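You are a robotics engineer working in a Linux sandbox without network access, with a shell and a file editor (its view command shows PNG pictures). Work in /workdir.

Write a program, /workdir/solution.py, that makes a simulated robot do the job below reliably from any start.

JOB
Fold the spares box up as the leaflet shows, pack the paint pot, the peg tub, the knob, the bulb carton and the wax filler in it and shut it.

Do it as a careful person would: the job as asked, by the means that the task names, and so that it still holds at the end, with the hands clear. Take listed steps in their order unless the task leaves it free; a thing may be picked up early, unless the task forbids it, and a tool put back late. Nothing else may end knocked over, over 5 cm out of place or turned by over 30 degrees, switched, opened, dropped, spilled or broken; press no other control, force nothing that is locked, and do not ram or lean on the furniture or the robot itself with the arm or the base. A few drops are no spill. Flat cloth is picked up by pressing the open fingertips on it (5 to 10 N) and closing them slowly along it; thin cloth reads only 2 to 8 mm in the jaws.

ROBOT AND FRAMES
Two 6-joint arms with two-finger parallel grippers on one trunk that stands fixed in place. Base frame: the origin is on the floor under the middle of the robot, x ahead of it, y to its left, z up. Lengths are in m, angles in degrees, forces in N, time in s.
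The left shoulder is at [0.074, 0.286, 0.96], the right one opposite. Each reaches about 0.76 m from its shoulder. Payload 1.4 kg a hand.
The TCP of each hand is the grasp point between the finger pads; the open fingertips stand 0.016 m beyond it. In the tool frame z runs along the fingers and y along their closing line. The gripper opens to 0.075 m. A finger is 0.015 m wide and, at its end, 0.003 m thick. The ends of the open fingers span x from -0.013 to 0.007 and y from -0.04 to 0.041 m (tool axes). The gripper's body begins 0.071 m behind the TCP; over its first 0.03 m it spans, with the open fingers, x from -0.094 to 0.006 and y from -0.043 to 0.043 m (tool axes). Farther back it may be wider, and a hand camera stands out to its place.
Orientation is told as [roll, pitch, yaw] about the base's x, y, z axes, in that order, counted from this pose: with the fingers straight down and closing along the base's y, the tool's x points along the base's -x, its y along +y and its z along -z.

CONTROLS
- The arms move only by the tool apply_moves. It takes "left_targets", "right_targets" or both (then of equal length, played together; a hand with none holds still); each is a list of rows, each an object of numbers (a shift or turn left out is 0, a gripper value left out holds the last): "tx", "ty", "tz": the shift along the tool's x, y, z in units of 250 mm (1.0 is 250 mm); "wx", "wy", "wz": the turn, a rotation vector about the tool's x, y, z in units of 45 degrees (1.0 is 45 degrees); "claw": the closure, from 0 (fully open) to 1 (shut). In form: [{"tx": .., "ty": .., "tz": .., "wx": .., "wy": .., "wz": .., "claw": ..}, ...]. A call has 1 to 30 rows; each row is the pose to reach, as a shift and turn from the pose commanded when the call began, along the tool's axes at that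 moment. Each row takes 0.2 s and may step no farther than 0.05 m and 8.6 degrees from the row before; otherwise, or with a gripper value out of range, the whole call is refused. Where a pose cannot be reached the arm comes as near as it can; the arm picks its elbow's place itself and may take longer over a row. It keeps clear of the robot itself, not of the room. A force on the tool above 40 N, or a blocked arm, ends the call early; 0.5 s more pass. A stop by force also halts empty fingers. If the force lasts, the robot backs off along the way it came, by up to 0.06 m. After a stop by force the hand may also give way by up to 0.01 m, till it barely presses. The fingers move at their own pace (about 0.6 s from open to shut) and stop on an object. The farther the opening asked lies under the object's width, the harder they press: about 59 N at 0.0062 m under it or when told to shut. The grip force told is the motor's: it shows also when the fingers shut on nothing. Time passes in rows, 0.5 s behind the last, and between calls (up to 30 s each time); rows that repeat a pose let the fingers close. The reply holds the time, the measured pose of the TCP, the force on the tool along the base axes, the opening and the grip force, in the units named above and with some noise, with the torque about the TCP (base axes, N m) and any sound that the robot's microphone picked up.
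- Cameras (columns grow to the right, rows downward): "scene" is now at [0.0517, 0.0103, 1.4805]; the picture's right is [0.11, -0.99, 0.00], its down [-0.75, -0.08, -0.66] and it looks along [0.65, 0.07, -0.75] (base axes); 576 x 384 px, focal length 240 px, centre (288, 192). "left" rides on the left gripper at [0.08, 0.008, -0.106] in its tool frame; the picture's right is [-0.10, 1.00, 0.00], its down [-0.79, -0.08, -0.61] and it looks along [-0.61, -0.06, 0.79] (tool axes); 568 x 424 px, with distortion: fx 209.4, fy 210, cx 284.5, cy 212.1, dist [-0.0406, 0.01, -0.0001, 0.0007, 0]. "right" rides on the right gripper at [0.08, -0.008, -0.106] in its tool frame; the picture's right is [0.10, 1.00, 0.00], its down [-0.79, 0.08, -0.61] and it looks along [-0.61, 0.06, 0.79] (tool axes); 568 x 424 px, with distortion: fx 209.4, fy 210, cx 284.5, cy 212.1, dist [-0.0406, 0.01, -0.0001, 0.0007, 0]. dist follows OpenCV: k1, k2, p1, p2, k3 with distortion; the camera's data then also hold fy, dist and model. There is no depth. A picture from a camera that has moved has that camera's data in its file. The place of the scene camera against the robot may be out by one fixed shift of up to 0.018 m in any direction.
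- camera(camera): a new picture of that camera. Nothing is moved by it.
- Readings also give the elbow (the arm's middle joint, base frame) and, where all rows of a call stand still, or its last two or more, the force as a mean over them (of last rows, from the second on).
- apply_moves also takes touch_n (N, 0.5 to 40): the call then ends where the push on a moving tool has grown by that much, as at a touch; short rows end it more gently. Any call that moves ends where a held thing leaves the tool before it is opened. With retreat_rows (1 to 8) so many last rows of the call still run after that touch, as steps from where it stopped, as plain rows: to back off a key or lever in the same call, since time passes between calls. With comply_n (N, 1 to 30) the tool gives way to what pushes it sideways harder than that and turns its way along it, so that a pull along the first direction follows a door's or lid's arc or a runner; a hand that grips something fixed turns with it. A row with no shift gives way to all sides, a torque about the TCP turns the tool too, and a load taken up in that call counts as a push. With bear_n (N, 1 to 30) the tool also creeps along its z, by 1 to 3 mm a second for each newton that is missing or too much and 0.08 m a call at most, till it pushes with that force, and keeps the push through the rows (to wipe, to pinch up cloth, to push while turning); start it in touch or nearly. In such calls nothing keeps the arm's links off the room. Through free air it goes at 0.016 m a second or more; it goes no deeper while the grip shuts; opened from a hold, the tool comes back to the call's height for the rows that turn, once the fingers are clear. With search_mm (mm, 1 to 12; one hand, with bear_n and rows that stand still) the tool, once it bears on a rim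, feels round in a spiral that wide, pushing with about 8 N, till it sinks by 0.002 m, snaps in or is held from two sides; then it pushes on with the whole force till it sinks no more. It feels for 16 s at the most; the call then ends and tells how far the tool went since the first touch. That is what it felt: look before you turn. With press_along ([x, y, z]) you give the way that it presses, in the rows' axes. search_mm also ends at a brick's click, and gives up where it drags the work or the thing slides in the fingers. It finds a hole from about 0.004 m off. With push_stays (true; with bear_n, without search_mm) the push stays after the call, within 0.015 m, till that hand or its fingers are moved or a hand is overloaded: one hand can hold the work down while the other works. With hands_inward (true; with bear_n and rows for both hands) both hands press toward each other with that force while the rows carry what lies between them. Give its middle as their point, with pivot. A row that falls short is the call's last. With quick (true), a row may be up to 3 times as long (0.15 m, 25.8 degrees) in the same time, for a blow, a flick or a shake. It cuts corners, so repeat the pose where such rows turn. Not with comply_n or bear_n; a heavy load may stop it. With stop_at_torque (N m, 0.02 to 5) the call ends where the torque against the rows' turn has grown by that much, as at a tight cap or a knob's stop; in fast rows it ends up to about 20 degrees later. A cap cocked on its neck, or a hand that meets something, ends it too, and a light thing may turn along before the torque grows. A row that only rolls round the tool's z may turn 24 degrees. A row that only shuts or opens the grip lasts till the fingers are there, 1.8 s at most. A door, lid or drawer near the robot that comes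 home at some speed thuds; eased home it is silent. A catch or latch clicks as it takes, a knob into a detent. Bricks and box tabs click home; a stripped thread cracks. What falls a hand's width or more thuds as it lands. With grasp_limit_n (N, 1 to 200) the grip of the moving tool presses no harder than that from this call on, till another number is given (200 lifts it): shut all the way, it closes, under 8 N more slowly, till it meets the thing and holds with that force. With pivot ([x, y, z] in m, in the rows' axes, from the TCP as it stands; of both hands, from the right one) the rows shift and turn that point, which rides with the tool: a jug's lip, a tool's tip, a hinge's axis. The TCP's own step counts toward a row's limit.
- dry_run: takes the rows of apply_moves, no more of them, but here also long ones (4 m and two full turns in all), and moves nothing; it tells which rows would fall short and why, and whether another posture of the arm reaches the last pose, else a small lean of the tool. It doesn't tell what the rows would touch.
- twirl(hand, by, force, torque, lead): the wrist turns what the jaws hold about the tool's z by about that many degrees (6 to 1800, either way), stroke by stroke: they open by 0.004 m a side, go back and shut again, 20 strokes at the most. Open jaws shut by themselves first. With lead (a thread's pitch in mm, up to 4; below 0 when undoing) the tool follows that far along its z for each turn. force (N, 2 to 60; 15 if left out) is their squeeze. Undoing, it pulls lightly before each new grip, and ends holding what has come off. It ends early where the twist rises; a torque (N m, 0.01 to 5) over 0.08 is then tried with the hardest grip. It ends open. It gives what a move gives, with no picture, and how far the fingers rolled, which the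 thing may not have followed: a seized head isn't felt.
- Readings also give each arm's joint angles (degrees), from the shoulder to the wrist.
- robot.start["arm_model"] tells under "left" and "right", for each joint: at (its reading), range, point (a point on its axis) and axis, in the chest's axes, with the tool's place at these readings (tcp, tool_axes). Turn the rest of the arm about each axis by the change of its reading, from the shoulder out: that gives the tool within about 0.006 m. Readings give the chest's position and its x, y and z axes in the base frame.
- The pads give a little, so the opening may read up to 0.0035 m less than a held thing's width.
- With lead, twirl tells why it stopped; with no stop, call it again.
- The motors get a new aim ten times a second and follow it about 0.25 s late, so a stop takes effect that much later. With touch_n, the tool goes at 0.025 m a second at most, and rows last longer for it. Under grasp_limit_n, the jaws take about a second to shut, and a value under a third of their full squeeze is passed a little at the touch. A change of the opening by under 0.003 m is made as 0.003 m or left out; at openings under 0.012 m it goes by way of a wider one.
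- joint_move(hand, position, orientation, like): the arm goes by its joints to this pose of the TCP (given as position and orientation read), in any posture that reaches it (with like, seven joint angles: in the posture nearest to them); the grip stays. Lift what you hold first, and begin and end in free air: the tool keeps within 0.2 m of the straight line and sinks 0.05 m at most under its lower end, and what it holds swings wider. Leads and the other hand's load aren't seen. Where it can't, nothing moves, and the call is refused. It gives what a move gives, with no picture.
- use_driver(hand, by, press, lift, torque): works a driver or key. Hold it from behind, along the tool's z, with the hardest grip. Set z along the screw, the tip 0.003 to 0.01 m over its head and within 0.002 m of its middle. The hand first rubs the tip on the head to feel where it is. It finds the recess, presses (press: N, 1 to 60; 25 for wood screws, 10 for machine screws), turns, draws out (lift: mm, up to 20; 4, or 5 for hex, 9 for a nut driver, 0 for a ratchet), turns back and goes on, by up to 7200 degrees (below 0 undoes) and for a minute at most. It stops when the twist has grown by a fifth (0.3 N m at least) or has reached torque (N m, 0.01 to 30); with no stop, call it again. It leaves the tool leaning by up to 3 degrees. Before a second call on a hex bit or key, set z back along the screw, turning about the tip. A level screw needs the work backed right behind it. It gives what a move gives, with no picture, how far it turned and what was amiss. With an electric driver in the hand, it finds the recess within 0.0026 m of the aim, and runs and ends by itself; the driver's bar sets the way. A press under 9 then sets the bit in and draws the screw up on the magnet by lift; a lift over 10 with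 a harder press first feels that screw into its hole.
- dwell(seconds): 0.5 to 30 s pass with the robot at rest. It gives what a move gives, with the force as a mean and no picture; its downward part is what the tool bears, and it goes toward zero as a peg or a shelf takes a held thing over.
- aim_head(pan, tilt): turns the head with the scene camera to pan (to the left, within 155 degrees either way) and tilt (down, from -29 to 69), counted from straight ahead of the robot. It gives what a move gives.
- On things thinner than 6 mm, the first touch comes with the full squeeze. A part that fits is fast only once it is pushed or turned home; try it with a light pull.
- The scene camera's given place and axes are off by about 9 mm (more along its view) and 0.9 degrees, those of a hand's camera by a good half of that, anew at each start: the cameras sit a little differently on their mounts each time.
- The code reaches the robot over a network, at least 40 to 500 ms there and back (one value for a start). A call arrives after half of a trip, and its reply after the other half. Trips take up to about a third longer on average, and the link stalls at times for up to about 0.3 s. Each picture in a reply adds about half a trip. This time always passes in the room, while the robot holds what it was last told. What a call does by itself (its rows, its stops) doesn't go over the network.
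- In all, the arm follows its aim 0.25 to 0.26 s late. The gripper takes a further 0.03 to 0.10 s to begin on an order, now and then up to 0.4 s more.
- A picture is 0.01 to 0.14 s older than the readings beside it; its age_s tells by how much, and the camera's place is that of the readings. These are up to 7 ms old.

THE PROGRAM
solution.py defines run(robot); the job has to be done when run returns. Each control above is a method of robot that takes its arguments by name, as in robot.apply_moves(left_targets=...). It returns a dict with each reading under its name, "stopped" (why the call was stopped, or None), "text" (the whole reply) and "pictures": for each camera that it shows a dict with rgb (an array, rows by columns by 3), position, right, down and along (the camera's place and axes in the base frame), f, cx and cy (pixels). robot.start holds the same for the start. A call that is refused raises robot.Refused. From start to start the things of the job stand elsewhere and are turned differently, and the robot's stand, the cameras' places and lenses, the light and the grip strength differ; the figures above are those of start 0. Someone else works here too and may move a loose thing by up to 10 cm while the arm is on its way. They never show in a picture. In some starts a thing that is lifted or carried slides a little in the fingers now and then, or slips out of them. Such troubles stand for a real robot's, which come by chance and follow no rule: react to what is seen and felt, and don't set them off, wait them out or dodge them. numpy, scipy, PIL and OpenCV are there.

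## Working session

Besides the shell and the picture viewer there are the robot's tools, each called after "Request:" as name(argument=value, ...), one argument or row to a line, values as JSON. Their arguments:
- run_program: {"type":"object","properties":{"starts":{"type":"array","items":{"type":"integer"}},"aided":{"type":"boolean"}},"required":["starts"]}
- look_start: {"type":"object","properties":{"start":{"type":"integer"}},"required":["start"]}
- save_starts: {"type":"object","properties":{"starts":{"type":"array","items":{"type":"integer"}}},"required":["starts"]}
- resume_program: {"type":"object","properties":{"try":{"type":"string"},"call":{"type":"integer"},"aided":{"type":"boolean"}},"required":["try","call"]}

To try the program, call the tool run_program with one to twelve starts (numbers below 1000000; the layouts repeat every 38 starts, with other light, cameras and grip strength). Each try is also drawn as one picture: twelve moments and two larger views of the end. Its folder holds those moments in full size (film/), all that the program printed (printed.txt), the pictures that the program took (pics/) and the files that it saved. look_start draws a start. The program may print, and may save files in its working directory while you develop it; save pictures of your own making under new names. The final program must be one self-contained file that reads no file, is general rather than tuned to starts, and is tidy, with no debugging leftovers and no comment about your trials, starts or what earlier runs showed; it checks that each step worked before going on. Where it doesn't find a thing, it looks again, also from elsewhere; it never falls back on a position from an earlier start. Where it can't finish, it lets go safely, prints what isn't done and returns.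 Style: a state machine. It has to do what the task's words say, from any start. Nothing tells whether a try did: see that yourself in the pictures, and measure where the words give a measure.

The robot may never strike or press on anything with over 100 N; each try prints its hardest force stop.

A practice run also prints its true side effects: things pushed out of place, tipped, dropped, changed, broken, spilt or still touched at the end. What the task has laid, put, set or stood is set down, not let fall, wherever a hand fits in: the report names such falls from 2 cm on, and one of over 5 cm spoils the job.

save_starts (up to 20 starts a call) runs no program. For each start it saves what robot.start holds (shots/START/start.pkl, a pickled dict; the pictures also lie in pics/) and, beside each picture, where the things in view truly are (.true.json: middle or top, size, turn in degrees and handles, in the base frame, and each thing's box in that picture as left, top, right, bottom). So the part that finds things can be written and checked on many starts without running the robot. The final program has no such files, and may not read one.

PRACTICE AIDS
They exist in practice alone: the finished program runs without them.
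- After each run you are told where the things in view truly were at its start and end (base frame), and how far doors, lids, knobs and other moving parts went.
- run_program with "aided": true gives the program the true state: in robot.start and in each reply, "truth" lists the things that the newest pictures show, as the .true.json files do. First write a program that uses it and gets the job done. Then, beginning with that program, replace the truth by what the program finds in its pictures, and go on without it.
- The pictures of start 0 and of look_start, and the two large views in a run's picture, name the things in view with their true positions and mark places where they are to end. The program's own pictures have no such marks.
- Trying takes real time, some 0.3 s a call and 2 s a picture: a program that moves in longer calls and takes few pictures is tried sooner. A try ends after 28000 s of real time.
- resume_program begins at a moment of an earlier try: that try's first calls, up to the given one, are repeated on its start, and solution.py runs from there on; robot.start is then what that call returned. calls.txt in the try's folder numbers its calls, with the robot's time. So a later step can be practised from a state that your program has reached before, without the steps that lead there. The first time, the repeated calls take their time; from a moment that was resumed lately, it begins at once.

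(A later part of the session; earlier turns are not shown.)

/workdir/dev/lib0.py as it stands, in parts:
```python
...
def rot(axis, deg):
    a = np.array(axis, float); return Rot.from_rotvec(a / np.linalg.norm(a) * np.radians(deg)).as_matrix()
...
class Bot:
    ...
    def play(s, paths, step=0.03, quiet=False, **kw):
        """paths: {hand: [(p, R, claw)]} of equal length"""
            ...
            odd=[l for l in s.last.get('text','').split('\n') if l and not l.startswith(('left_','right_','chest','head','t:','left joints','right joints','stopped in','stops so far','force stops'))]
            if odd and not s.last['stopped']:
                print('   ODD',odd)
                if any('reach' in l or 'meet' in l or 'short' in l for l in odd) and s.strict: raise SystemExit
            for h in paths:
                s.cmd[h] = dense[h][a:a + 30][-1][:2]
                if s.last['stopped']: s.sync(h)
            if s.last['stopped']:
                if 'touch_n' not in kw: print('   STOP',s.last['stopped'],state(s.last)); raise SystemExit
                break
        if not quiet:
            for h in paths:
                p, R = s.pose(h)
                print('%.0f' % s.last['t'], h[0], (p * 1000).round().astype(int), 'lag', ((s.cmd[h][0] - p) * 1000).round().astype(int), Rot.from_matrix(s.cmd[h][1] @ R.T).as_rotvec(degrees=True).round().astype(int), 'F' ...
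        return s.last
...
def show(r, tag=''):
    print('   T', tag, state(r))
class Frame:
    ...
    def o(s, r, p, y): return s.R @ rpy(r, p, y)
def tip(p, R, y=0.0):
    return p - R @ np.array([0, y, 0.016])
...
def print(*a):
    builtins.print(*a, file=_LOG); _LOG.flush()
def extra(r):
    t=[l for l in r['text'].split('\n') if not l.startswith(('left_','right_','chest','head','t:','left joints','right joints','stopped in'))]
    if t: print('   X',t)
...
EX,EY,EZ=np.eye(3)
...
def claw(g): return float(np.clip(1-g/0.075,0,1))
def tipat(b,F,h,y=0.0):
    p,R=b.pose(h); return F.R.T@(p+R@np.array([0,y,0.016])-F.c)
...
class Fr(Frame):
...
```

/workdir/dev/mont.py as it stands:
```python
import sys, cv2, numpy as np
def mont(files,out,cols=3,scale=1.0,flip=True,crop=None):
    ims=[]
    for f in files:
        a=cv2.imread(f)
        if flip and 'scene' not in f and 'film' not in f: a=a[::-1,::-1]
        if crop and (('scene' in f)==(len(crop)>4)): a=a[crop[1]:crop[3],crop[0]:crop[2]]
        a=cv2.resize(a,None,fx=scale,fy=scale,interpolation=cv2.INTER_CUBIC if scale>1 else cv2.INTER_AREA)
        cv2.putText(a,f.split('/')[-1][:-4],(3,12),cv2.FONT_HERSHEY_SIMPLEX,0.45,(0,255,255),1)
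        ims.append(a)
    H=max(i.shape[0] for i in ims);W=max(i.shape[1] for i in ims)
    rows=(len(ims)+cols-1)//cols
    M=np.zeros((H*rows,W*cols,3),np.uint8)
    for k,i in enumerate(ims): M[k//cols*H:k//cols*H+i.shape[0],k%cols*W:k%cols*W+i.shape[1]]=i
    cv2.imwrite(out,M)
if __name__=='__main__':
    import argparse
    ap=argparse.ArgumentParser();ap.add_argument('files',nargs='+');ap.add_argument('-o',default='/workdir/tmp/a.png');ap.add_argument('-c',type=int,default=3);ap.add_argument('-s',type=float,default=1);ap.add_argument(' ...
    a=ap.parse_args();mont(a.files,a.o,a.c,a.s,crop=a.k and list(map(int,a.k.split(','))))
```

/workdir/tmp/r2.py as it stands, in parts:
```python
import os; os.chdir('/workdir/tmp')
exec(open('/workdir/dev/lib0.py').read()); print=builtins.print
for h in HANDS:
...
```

```bash
cd /workdir; cat runs/035_start14/log.txt; python3 dev/mont.py runs/035_start14/pics/*right.png -c 3 -s 1.3 -k 200,150,520,400
```

```text
602 l [430 124 782] lag [0 0 0] [0 0 0] F [ 1 -1  0] g22.1  ([0.419, 0.019, 0.741], -89.0, 0) FW=91 IW=12 LBE=81 LFE=90 LW=1 LS=91 RBE=78 RFE=105 RS=87 WT=77
604 l [360 302 871] lag [-1 -2  9] [-1  0  0] F [3 0 0] g22.1  FW=90 IW=11 LBE=81 LFE=90 LS=90 RBE=78 RFE=105 RS=87 WT=78
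605 r [347 -12 795] lag [ -1   0 -19] [0 1 0] F [-1  0  6] g50.2  FW=91 IW=11 LBE=81 LFE=90 LS=90 RBE=78 RFE=92 RS=90 WT=97
     tip [-0.0664 -0.03    0.039 ]
606 r [348 -12 791] lag [ -3   0 -25] [0 1 0] F [0 0 7] g50.2  FW=91 IW=15 LBE=81 LFE=90 LS=90 RBE=78 RW=1 RS=90 WT=98
     tip [-0.0649 -0.0297  0.0352]
606 r [353  -9 778] lag [ -8  -3 -22] [0 3 0] F [ 1 -1  6] g50.5  FW=90 IW=29 LBE=81 LFE=90 LS=90 RBE=78 RW=1 RS=90 WT=98
     tip [-0.0597 -0.027   0.0217]
   STOP stopped in row 1 (right hand): the held thing left the tool; the commanded pose is now the measured one ([0.417, 0.018, 0.742], -90.0, 0) FW=90 IW=33 LBE=81 LFE=90 LS=90 RBE=78 RFE=90 RS=90 WT=98
```

View /workdir/tmp/a.png

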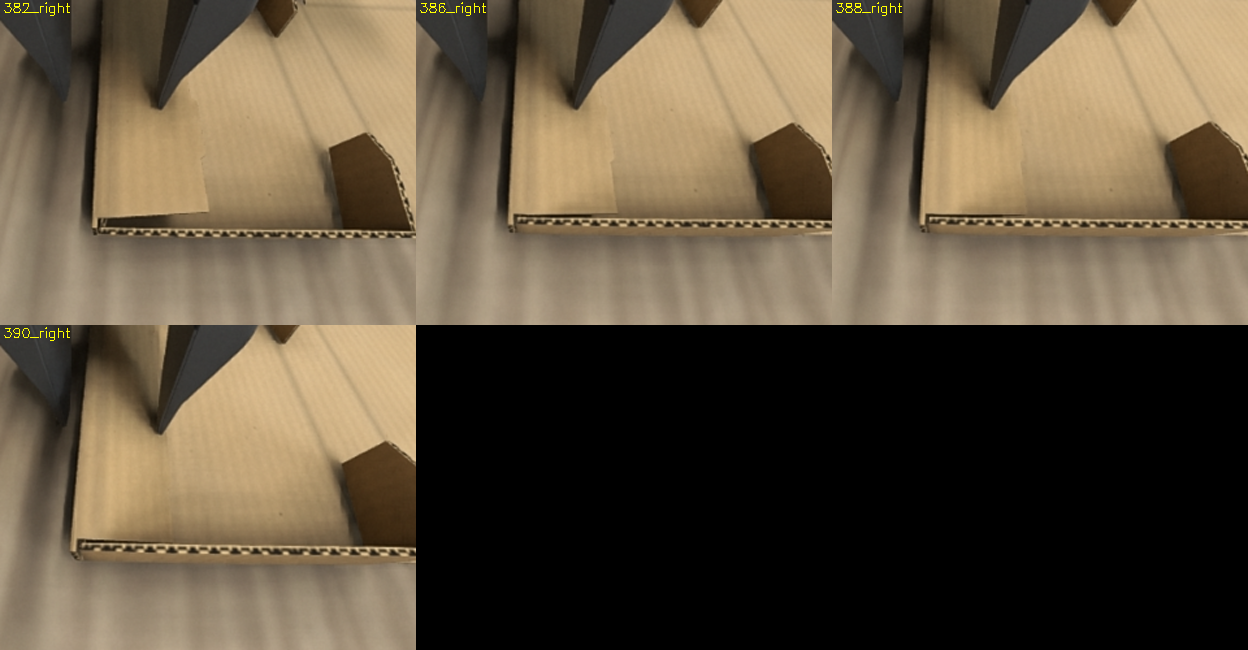

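```bash
cd /workdir
python3 - <<'E'
s=open('/workdir/dev/lib0.py').read()
s=s.replace("""                if 'touch_n' not in kw: print('   STOP'""","""                if 'held thing' in s.last['stopped'] and getattr(s,'lax',0):
                    print('   (left)'); s.lax-=1; return s.play({h:paths[h][-1:] for h in paths},step,quiet,**kw)
                if 'touch_n' not in kw: print('   STOP'""")
open('/workdir/dev/lib0.py','w').write(s)
E
tail -4 runs/035_start14/calls.txt; cat dev/lib0.py - > solution.py <<'E'
def run(robot):
    b = Bot(robot); b.lax=5
    cam=lambda c: robot.camera(camera=c)
    L,Rr='left','right'
    F=Fr(0.414,0.017,-1)
    def at(X,z,gap,pit=0):
        R=F.o(0,pit,0)@rot(EZ,-90); y=gap/2*np.sign(R[:,1]@F.R[:,0])
        return tip(F.p(X,-0.03,z),R,y),R,claw(gap)
    b.cmd[Rr]=at(-0.043,0.0,0.05)[:2]
    def go(*P): r=b.play({Rr:list(P)},step=0.012); print('     tip',tipat(b,F,Rr)); return r
    p,R=b.cmd[Rr]
    for g,dz in ((0.05,-0.008),(0.04,-0.008),(0.03,0),(0.02,0.008),(0.0,0.012)): 
        r=go((p+EZ*dz,R,claw(g))); cam(Rr); extra(r)
    go((p+EZ*0.012,R,0.5)); go((p+EZ*0.08,R,0.5)); show(cam('scene')); cam(Rr)
E
```

```text
332 605.7 s camera
333 606.5 s apply_moves
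334 606.6 s camera
335 608.1 s apply_moves
```

Request:
resume_program(
  try="035_start14",
  call=334,
  aided=true,
)

```text
start 14: the program ran to its end; ended at 615 s after 14 calls; force stops 0; side effects: spares is still touched; spares front is still touched; spares inner is still touched; picture: runs/036_start14/film.png
truly, at the start (base frame, m): spares box middle [0.395, 0.037, 0.741], turned -74.0 degrees; paint pot middle [0.708, -0.201, 0.77], turned -90.0 degrees; spares box inside top [0.396, 0.037, 0.743], turned -74.0 degrees; peg tub middle [0.686, -0.285, 0.765], turned -90.0 degrees; knob middle [0.621, -0.201, 0.766], turned -90.0 degrees; bulb carton middle [0.591, -0.283, 0.768], turned -82.0 degrees; wax filler middle [0.518, -0.221, 0.762], turned -95.0 degrees; spares box wall top middle [0.272, 0.002, 0.741], turned to -0.0 degrees (shut 90.0, open 0.0); spares box front wall middle [0.298, 0.009, 0.741], turned to -0.0 degrees (shut 90.0, open 0.0); spares box inner wall middle [0.247, -0.006, 0.741], turned to 0.0 degrees (shut 90.0, open 0.0); spares box left front ear middle [0.26, 0.133, 0.741], turned to -0.0 degrees (shut 90.0, open 0.0); spares box right front ear middle [0.332, -0.116, 0.741], turned to -0.0 degrees (shut 90.0, open 0.0); spares box left side middle [0.358, 0.162, 0.741], turned to 0.0 degrees (shut 90.0, open 0.0); spares box right side middle [0.431, -0.088, 0.741], turned to 0.0 degrees (shut 90.0, open 0.0); spares box back wall middle [0.491, 0.065, 0.741], turned to -0.0 degrees (shut 90.0, open 0.0); spares box left back ear middle [0.454, 0.189, 0.741], turned to 0.0 degrees (shut 90.0, open 0.0)
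truly, at the end (base frame, m): spares box middle [0.407, 0.009, 0.81], turned -93.0 degrees; paint pot middle [0.708, -0.201, 0.77], turned -90.0 degrees; spares box inside top [0.409, 0.009, 0.812], turned -93.0 degrees; peg tub middle [0.686, -0.285, 0.765], turned -90.0 degrees; knob middle [0.621, -0.201, 0.766], turned -90.0 degrees; spares box right front ear middle [0.33, -0.065, 0.84], turned to 88.9 degrees (shut 90.0, open 0.0); spares box front wall middle [0.329, 0.014, 0.837], turned to 84.4 degrees (shut 90.0, open 0.0); spares box inner wall middle [0.349, 0.014, 0.854], turned to 108.6 degrees (shut 90.0, open 0.0); spares box wall top middle [0.329, 0.015, 0.863], turned to 17.2 degrees (shut 90.0, open 0.0); spares box right side middle [0.402, -0.098, 0.836], turned to 86.3 degrees (shut 90.0, open 0.0); spares box left front ear middle [0.339, 0.093, 0.837], turned to 88.9 degrees (shut 90.0, open 0.0); spares box right back ear middle [0.482, -0.077, 0.834], turned to 78.4 degrees (shut 90.0, open 0.0); spares box left side middle [0.414, 0.118, 0.832], turned to 86.3 degrees (shut 90.0, open 0.0); spares box back wall middle [0.507, 0.004, 0.807], turned to -0.9 degrees (shut 90.0, open 0.0); spares box left back ear middle [0.49, 0.087, 0.831], turned to 81.0 degrees (shut 90.0, open 0.0); spares box lid middle [0.602, -0.002, 0.802], turned to -0.1 degrees (shut 90.0, open 0.0)
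truly, parts that move: spares box wall top turns from 90 (shut) to 0 (open) degrees: -0 at the start, -0 to 98.3 on the way, 17.2 at the end; spares box front wall turns from 90 (shut) to 0 (open) degrees: -0 at the start, -0 to 90.6 on the way, 84.4 at the end; spares box inner wall turns from 90 (shut) to 0 (open) degrees: 0 at the start, 0 to 111 on the way, 108.6 at the end; spares box left front ear turns from 90 (shut) to 0 (open) degrees: -0 at the start, -0 to 91.1 on the way, 88.9 at the end; spares box right front ear turns from 90 (shut) to 0 (open) degrees: -0 at the start, -0 to 105.4 on the way, 88.9 at the end; spares box left side turns from 90 (shut) to 0 (open) degrees: 0 at the start, 0 to 90.8 on the way, 86.3 at the end; spares box right side turns from 90 (shut) to 0 (open) degrees: 0 at the start, 0 to 90.3 on the way, 86.3 at the end; spares box back wall turns from 90 (shut) to 0 (open) degrees: -0 at the start, -0.9 to 0.6 on the way, -0.9 at the end
```

```bash
cd /workdir; cat runs/036_start14/log.txt; tail -1 runs/036_start14/calls.txt; python3 dev/mont.py $(ls runs/036_start14/pics/*right.png | tail -3) -c 3 -s 1 -k 150,100,568,424
```

```text
608 r [350  -9 759] lag [ -5  -3 -11] [0 2 0] F [ 0 -1  4] g51.0  ([0.41, 0.016, 0.742], -92.0, 0) FW=86 IW=24 LBE=81 LFE=89 LS=89 RBE=78 RFE=89 RS=89 WT=91
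     tip [-0.0631 -0.0268  0.0027]
609 r [350  -8 759] lag [ -5  -3 -11] [0 2 0] F [-2 -2  3] g45.4  ([0.413, 0.016, 0.742], -93.0, 0) FW=84 IW=72 LBE=81 LFE=89 LS=86 RBE=78 RFE=89 RS=86 WT=51
     tip [-0.0631 -0.0265  0.0029]
610 r [349 -10 759] lag [-3 -2 -3] [0 1 0] F [-2 -1  1] g41.0  FW=85 IW=108 LBE=81 LFE=89 LS=86 RBE=78 RFE=89 RS=86 WT=18
     tip [-0.0646 -0.0281  0.0027]
611 r [347 -11 761] lag [-2 -1  3] [0 1 0] F [ 0  1 -1] g40.8  ([0.411, 0.014, 0.743], -93.0, 0) FW=85 IW=110 LBE=81 LFE=89 LS=86 RBE=78 RFE=89 RS=86 WT=16
     tip [-0.066  -0.0291  0.005 ]
612 r [345 -13 765] lag [0 1 3] [0 0 0] F [ 0  1 -1] g40.5  ([0.409, 0.012, 0.745], -93.0, 1) FW=85 IW=111 LBE=81 LFE=89 LS=86 RBE=78 RFE=89 RS=86 WT=14
     tip [-0.0681 -0.0312  0.0089]
613 r [345 -13 765] lag [1 1 3] [0 0 0] F [ 0  0 -1] g40.8  ([0.408, 0.012, 0.746], -93.0, 1) BW=1 FW=85 IW=109 LBE=81 LFE=89 LS=86 RBE=78 RFE=89 RS=86 WT=17
     tip [-0.0687 -0.0309  0.0094]
615 r [344 -16 831] lag [2 4 5] [1 0 0] F [-3 -2  0] g40.8  ([0.407, 0.009, 0.81], -93.0, 2) BW=-1 FW=84 IW=109 LBE=81 LFE=89 LS=86 RBE=78 RFE=89 RS=86 WT=17
     tip [-0.07   -0.0344  0.0748]
   T  BW=-1 FW=84 IW=109 LBE=81 LFE=89 LS=86 RBE=78 RFE=89 RS=86 WT=17
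348 615.0 s camera
```

View /workdir/tmp/a.png

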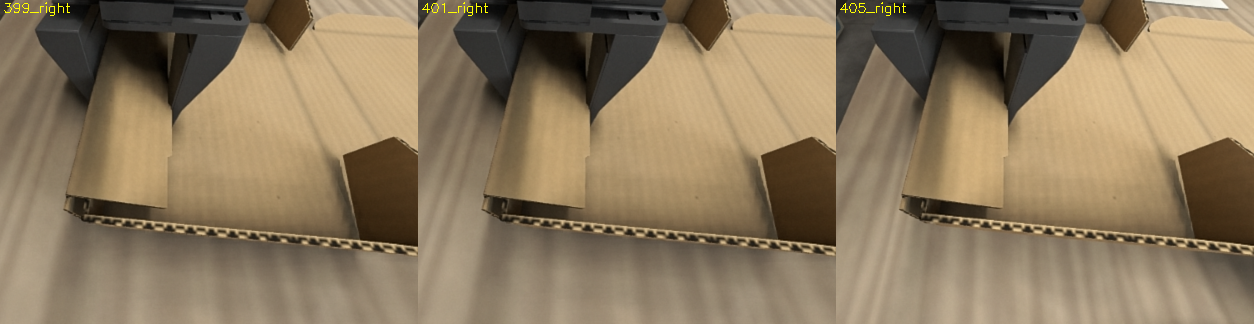

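```bash
cd /workdir; sed -n '327,331p' runs/035_start14/calls.txt; cat dev/lib0.py - > solution.py <<'E'
def run(robot):
    b = Bot(robot); b.lax=5
    cam=lambda c: robot.camera(camera=c)
    L,Rr='left','right'
    F=Fr(0.414,0.017,-1)
    def at(X,z,gap,pit=0):
        R=F.o(0,pit,0)@rot(EZ,-90); y=gap/2*np.sign(R[:,1]@F.R[:,0])
        return tip(F.p(X,-0.03,z),R,y),R,claw(gap)
    b.cmd[Rr]=at(-0.043,0.03,0.05)[:2]
    def go(*P): r=b.play({Rr:list(P)},step=0.012); print('     tip',tipat(b,F,Rr)); extra(r); return r
    for X,z,g in ((-0.050,0.025,0.040),(-0.052,0.01,0.036),(-0.054,-0.005,0.033),(-0.058,-0.01,0.028),(-0.062,-0.005,0.022),(-0.068,0.0,0.015),(-0.075,0.008,0.0)):
        go(at(X,z,g))
    cam(Rr); p,R=b.cmd[Rr]
    go((p,R,0.6)); go((p+EZ*0.08,R,0.6)); show(cam('scene')); cam(Rr)
E
```

```text
327 601.7 s apply_moves
328 604.0 s apply_moves
329 604.8 s apply_moves
330 604.9 s camera
331 605.7 s apply_moves
```

Request:
resume_program(
  try="035_start14",
  call=328,
  aided=true,
)

```text
start 14: the program ran to its end; ended at 615 s after 12 calls; force stops 0; side effects: spares front is still touched; spares inner is still touched; picture: runs/037_start14/film.png
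truly, at the start (base frame, m): spares box middle [0.395, 0.037, 0.741], turned -74.0 degrees; paint pot middle [0.708, -0.201, 0.77], turned -90.0 degrees; spares box inside top [0.396, 0.037, 0.743], turned -74.0 degrees; peg tub middle [0.686, -0.285, 0.765], turned -90.0 degrees; knob middle [0.621, -0.201, 0.766], turned -90.0 degrees; bulb carton middle [0.591, -0.283, 0.768], turned -82.0 degrees; wax filler middle [0.518, -0.221, 0.762], turned -95.0 degrees; spares box wall top middle [0.272, 0.002, 0.741], turned to -0.0 degrees (shut 90.0, open 0.0); spares box front wall middle [0.298, 0.009, 0.741], turned to -0.0 degrees (shut 90.0, open 0.0); spares box inner wall middle [0.247, -0.006, 0.741], turned to 0.0 degrees (shut 90.0, open 0.0); spares box left front ear middle [0.26, 0.133, 0.741], turned to -0.0 degrees (shut 90.0, open 0.0); spares box right front ear middle [0.332, -0.116, 0.741], turned to -0.0 degrees (shut 90.0, open 0.0); spares box left side middle [0.358, 0.162, 0.741], turned to 0.0 degrees (shut 90.0, open 0.0); spares box right side middle [0.431, -0.088, 0.741], turned to 0.0 degrees (shut 90.0, open 0.0); spares box back wall middle [0.491, 0.065, 0.741], turned to -0.0 degrees (shut 90.0, open 0.0); spares box left back ear middle [0.454, 0.189, 0.741], turned to 0.0 degrees (shut 90.0, open 0.0)
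truly, at the end (base frame, m): spares box middle [0.403, 0.014, 0.796], turned -94.0 degrees; paint pot middle [0.708, -0.201, 0.77], turned -90.0 degrees; spares box inside top [0.405, 0.014, 0.797], turned -94.0 degrees; peg tub middle [0.686, -0.285, 0.765], turned -90.0 degrees; knob middle [0.621, -0.201, 0.766], turned -90.0 degrees; spares box right front ear middle [0.331, -0.06, 0.835], turned to 89.4 degrees (shut 90.0, open 0.0); spares box inner wall middle [0.351, 0.017, 0.838], turned to 78.5 degrees (shut 90.0, open 0.0); spares box front wall middle [0.332, 0.018, 0.835], turned to 87.2 degrees (shut 90.0, open 0.0); spares box wall top middle [0.339, 0.018, 0.859], turned to 70.0 degrees (shut 90.0, open 0.0); spares box right side middle [0.401, -0.094, 0.819], turned to 88.2 degrees (shut 90.0, open 0.0); spares box left front ear middle [0.341, 0.096, 0.835], turned to 89.4 degrees (shut 90.0, open 0.0); spares box right back ear middle [0.48, -0.072, 0.804], turned to 78.3 degrees (shut 90.0, open 0.0); spares box left side middle [0.415, 0.121, 0.819], turned to 88.2 degrees (shut 90.0, open 0.0); spares box back wall middle [0.501, 0.008, 0.776], turned to 1.1 degrees (shut 90.0, open 0.0); spares box left back ear middle [0.489, 0.09, 0.804], turned to 80.9 degrees (shut 90.0, open 0.0); spares box lid middle [0.595, 0.002, 0.76], turned to 0.8 degrees (shut 90.0, open 0.0)
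truly, parts that move: spares box wall top turns from 90 (shut) to 0 (open) degrees: -0 at the start, -0 to 98.4 on the way, 70 at the end; spares box front wall turns from 90 (shut) to 0 (open) degrees: -0 at the start, -0 to 90.6 on the way, 87.2 at the end; spares box inner wall turns from 90 (shut) to 0 (open) degrees: 0 at the start, 0 to 109.4 on the way, 78.5 at the end; spares box left front ear turns from 90 (shut) to 0 (open) degrees: -0 at the start, -0 to 91.1 on the way, 89.4 at the end; spares box right front ear turns from 90 (shut) to 0 (open) degrees: -0 at the start, -0 to 105.4 on the way, 89.4 at the end; spares box left side turns from 90 (shut) to 0 (open) degrees: 0 at the start, 0 to 90.8 on the way, 88.2 at the end; spares box right side turns from 90 (shut) to 0 (open) degrees: 0 at the start, 0 to 90.3 on the way, 88.2 at the end; spares box back wall turns from 90 (shut) to 0 (open) degrees: -0 at the start, -0.9 to 1.1 on the way, 1.1 at the end
```

```bash
cd /workdir; cat runs/037_start14/log.txt; tail -1 runs/037_start14/calls.txt
```

```text
605 r [350 -11 801] lag [ -6  -1 -20] [0 2 0] F [0 0 6] g40.5  ([0.419, 0.019, 0.741], -89.0, 0) FW=89 IW=11 LBE=81 LFE=91 LS=89 RBE=78 RFE=98 RS=90 WT=89
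     tip [-0.0633 -0.0294  0.0448]
606 r [350 -11 790] lag [ -7  -1 -24] [0 2 0] F [0 0 7] g36.5  ([0.418, 0.019, 0.741], -89.0, 0) FW=90 IW=19 LBE=81 LFE=91 LS=90 RBE=78 RFE=91 RS=90 WT=98
     tip [-0.0628 -0.0289  0.0344]
607 r [350 -10 778] lag [ -7  -1 -27] [0 2 0] F [-1  0  9] g31.1  ([0.416, 0.019, 0.741], -90.0, 0) FW=90 IW=41 LBE=81 LFE=90 LS=90 RBE=78 RFE=90 RS=90 WT=98
     tip [-0.0633 -0.0286  0.0217]
608 r [347 -11 767] lag [ -6  -1 -21] [0 2 0] F [0 0 6] g27.3  ([0.417, 0.018, 0.741], -90.0, 0) FW=90 IW=56 LBE=81 LFE=90 LS=90 RBE=78 RFE=90 RS=90 WT=98
     tip [-0.0655 -0.0291  0.011 ]
610 r [346 -10 766] lag [ -6  -1 -15] [1 2 0] F [1 1 7] g23.5  ([0.418, 0.018, 0.741], -91.0, 0) FW=89 IW=63 LBE=81 LFE=90 LS=90 RBE=78 RFE=90 RS=90 WT=96
     tip [-0.0664 -0.0288  0.0103]
611 r [347 -12 767] lag [ -9   0 -11] [ 1  3 -1] F [0 1 4] g17.8  ([0.421, 0.016, 0.741], -92.0, 0) FW=89 IW=86 LBE=81 LFE=90 LS=89 RBE=78 RFE=90 RS=89 WT=80
     tip [-0.066  -0.0301  0.0112]
612 r [343 -12 768] lag [-5  0 -4] [ 0  2 -1] F [1 1 2] g8.4  ([0.423, 0.015, 0.744], -93.0, 1) BW=-1 FW=90 IW=109 LBE=81 LFE=90 LS=88 RBE=78 RFE=90 RS=88 WT=71
     tip [-0.0699 -0.0304  0.0121]
613 r [343 -12 768] lag [-5  0 -4] [0 2 0] F [0 1 1] g30.5  ([0.414, 0.015, 0.742], -93.0, 0) FW=88 IW=84 LBE=81 LFE=89 LS=88 RBE=78 RFE=89 RS=88 WT=70
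     tip [-0.0696 -0.0299  0.012 ]
615 r [338 -13 841] lag [1 2 3] [0 0 0] F [ 0  1 -1] g30.0  ([0.403, 0.014, 0.796], -94.0, 12) BW=1 FW=87 IW=79 LBE=81 LFE=89 LS=88 LID=1 RBE=78 RFE=89 RS=88 WT=70
     tip [-0.0757 -0.0317  0.0848]
   T  BW=1 FW=87 IW=79 LBE=81 LFE=89 LS=88 LID=1 RBE=78 RFE=89 RS=88 WT=70
340 615.0 s camera
```

```bash
cd /workdir; sed -n '329,333p' runs/037_start14/calls.txt; cat dev/lib0.py - > solution.py <<'E'
def run(robot):
    b = Bot(robot); b.lax=5
    cam=lambda c: robot.camera(camera=c)
    L,Rr='left','right'
    F=Fr(0.414,0.017,-1)
    def at(X,z,gap,pit=0):
        R=F.o(0,pit,0)@rot(EZ,-90); y=gap/2*np.sign(R[:,1]@F.R[:,0])
        return tip(F.p(X,-0.03,z),R,y),R,claw(gap)
    b.cmd[Rr]=at(-0.052,0.01,0.036)[:2]
    def go(*P,**k): r=b.play({Rr:list(P)},step=0.012,**k); extra(r); return r
    for X,z,g in ((-0.056,-0.003,0.029),(-0.060,-0.012,0.022),(-0.064,-0.016,0.017),(-0.067,-0.018,0.013),(-0.070,-0.02,0.010),(-0.073,-0.022,0.006)):
        go(at(X,z,g))
    cam(Rr); go(at(-0.075,0.01,0)); p,R=b.cmd[Rr]
    go((p,R,0.3)); show(cam('scene')); cam(Rr)
E
```

```text
329 604.8 s apply_moves
330 606.3 s apply_moves
331 607.2 s apply_moves
332 608.5 s apply_moves
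333 609.8 s apply_moves
```

Request:
resume_program(
  try="037_start14",
  call=330,
  aided=true,
)

```text
start 14: the program ran to its end; ended at 616 s after 11 calls; force stops 0; side effects: spares inner is still touched; picture: runs/038_start14/film.png
truly, at the start (base frame, m): spares box middle [0.395, 0.037, 0.741], turned -74.0 degrees; paint pot middle [0.708, -0.201, 0.77], turned -90.0 degrees; spares box inside top [0.396, 0.037, 0.743], turned -74.0 degrees; peg tub middle [0.686, -0.285, 0.765], turned -90.0 degrees; knob middle [0.621, -0.201, 0.766], turned -90.0 degrees; bulb carton middle [0.591, -0.283, 0.768], turned -82.0 degrees; wax filler middle [0.518, -0.221, 0.762], turned -95.0 degrees; spares box wall top middle [0.272, 0.002, 0.741], turned to -0.0 degrees (shut 90.0, open 0.0); spares box front wall middle [0.298, 0.009, 0.741], turned to -0.0 degrees (shut 90.0, open 0.0); spares box inner wall middle [0.247, -0.006, 0.741], turned to 0.0 degrees (shut 90.0, open 0.0); spares box left front ear middle [0.26, 0.133, 0.741], turned to -0.0 degrees (shut 90.0, open 0.0); spares box right front ear middle [0.332, -0.116, 0.741], turned to -0.0 degrees (shut 90.0, open 0.0); spares box left side middle [0.358, 0.162, 0.741], turned to 0.0 degrees (shut 90.0, open 0.0); spares box right side middle [0.431, -0.088, 0.741], turned to 0.0 degrees (shut 90.0, open 0.0); spares box back wall middle [0.491, 0.065, 0.741], turned to -0.0 degrees (shut 90.0, open 0.0); spares box left back ear middle [0.454, 0.189, 0.741], turned to 0.0 degrees (shut 90.0, open 0.0)
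truly, at the end (base frame, m): spares box middle [0.416, 0.016, 0.742], turned -92.0 degrees; paint pot middle [0.708, -0.201, 0.77], turned -90.0 degrees; spares box inside top [0.418, 0.016, 0.743], turned -92.0 degrees; peg tub middle [0.686, -0.285, 0.765], turned -90.0 degrees; knob middle [0.621, -0.201, 0.766], turned -90.0 degrees; spares box right front ear middle [0.339, -0.059, 0.766], turned to 89.3 degrees (shut 90.0, open 0.0); spares box inner wall middle [0.358, 0.019, 0.774], turned to 75.7 degrees (shut 90.0, open 0.0); spares box front wall middle [0.338, 0.019, 0.765], turned to 86.6 degrees (shut 90.0, open 0.0); spares box wall top middle [0.34, 0.019, 0.79], turned to 67.9 degrees (shut 90.0, open 0.0); spares box right side middle [0.411, -0.091, 0.765], turned to 88.1 degrees (shut 90.0, open 0.0); spares box left front ear middle [0.346, 0.097, 0.766], turned to 89.3 degrees (shut 90.0, open 0.0); spares box right back ear middle [0.491, -0.069, 0.766], turned to 78.4 degrees (shut 90.0, open 0.0); spares box left side middle [0.421, 0.123, 0.765], turned to 88.1 degrees (shut 90.0, open 0.0); spares box back wall middle [0.516, 0.012, 0.741], turned to -0.0 degrees (shut 90.0, open 0.0); spares box left back ear middle [0.497, 0.094, 0.766], turned to 81.0 degrees (shut 90.0, open 0.0); spares box lid middle [0.611, 0.008, 0.741], turned to 0.0 degrees (shut 90.0, open 0.0)
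truly, parts that move: spares box wall top turns from 90 (shut) to 0 (open) degrees: -0 at the start, -0 to 98.2 on the way, 67.9 at the end; spares box front wall turns from 90 (shut) to 0 (open) degrees: -0 at the start, -0 to 90.6 on the way, 86.6 at the end; spares box inner wall turns from 90 (shut) to 0 (open) degrees: 0 at the start, 0 to 110.3 on the way, 75.7 at the end; spares box left front ear turns from 90 (shut) to 0 (open) degrees: -0 at the start, -0 to 91.1 on the way, 89.3 at the end; spares box right front ear turns from 90 (shut) to 0 (open) degrees: -0 at the start, -0 to 105.4 on the way, 89.3 at the end; spares box left side turns from 90 (shut) to 0 (open) degrees: 0 at the start, 0 to 90.8 on the way, 88.1 at the end; spares box right side turns from 90 (shut) to 0 (open) degrees: 0 at the start, 0 to 90.3 on the way, 88.1 at the end; spares box back wall turns from 90 (shut) to 0 (open) degrees: -0 at the start, -1.6 to -0 on the way, -0 at the end
```

```bash
cd /workdir; cat runs/038_start14/log.txt; tail -1 runs/038_start14/calls.txt
```

```text
607 r [350 -11 789] lag [ -7  -1 -36] [0 2 0] F [-2 -1 14] g30.8  ([0.416, 0.019, 0.741], -90.0, 0) FW=90 IW=22 LBE=81 LFE=90 LS=90 RBE=78 RFE=90 RS=90 WT=98
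608 r [346 -11 774] lag [ -4   0 -29] [1 2 0] F [ 0  0 10] g22.4  ([0.417, 0.018, 0.741], -90.0, 0) FW=90 IW=58 LBE=81 LFE=90 LS=90 RBE=78 RFE=90 RS=90 WT=98
609 r [345 -11 773] lag [ -4   0 -33] [ 1  2 -1] F [-3 -1 14] g20.5  FW=90 IW=61 LBE=81 LFE=90 LS=90 RBE=78 RFE=90 RS=90 WT=96
611 r [344 -11 773] lag [ -4  -1 -35] [ 2  3 -1] F [-3  1 14] g18.1  ([0.418, 0.018, 0.741], -91.0, 0) FW=89 IW=74 LBE=81 LFE=90 LS=89 RBE=78 RFE=90 RS=89 WT=88
612 r [343 -11 773] lag [ -4  -1 -37] [ 2  3 -1] F [-4  0 16] g14.9  FW=89 IW=90 LBE=81 LFE=90 LS=88 RBE=78 RFE=90 RS=88 WT=78
613 r [342 -11 772] lag [ -5  -1 -38] [ 2  3 -1] F [-4  0 16] g14.0  FW=89 IW=94 LBE=81 LFE=90 LS=88 RBE=78 RFE=90 RS=88 WT=75
614 r [342 -11 776] lag [ -3   0 -10] [ 1  2 -1] F [0 2 3] g8.4  ([0.421, 0.016, 0.745], -92.0, 2) BW=-2 FW=90 IW=110 LBE=81 LFE=90 LS=88 LID=-1 RBE=78 RFE=90 RS=88 WT=70
616 r [342 -12 772] lag [-3  1 -6] [0 2 0] F [0 1 2] g52.4  ([0.416, 0.016, 0.742], -92.0, 0) FW=87 IW=76 LBE=81 LFE=89 LS=88 RBE=78 RFE=89 RS=88 WT=68
   T  FW=87 IW=76 LBE=81 LFE=89 LS=88 RBE=78 RFE=89 RS=88 WT=68
341 616.1 s camera
```

```bash
cd /workdir && wc -l dev/*.py && ls runs | tail -8
```

```text
   32 dev/fake.py
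  187 dev/lib0.py
   19 dev/mont.py
   16 dev/rect.py
  254 total
031_start14
032_start14
033_start14
034_start14
035_start14
036_start14
037_start14
038_start14
```

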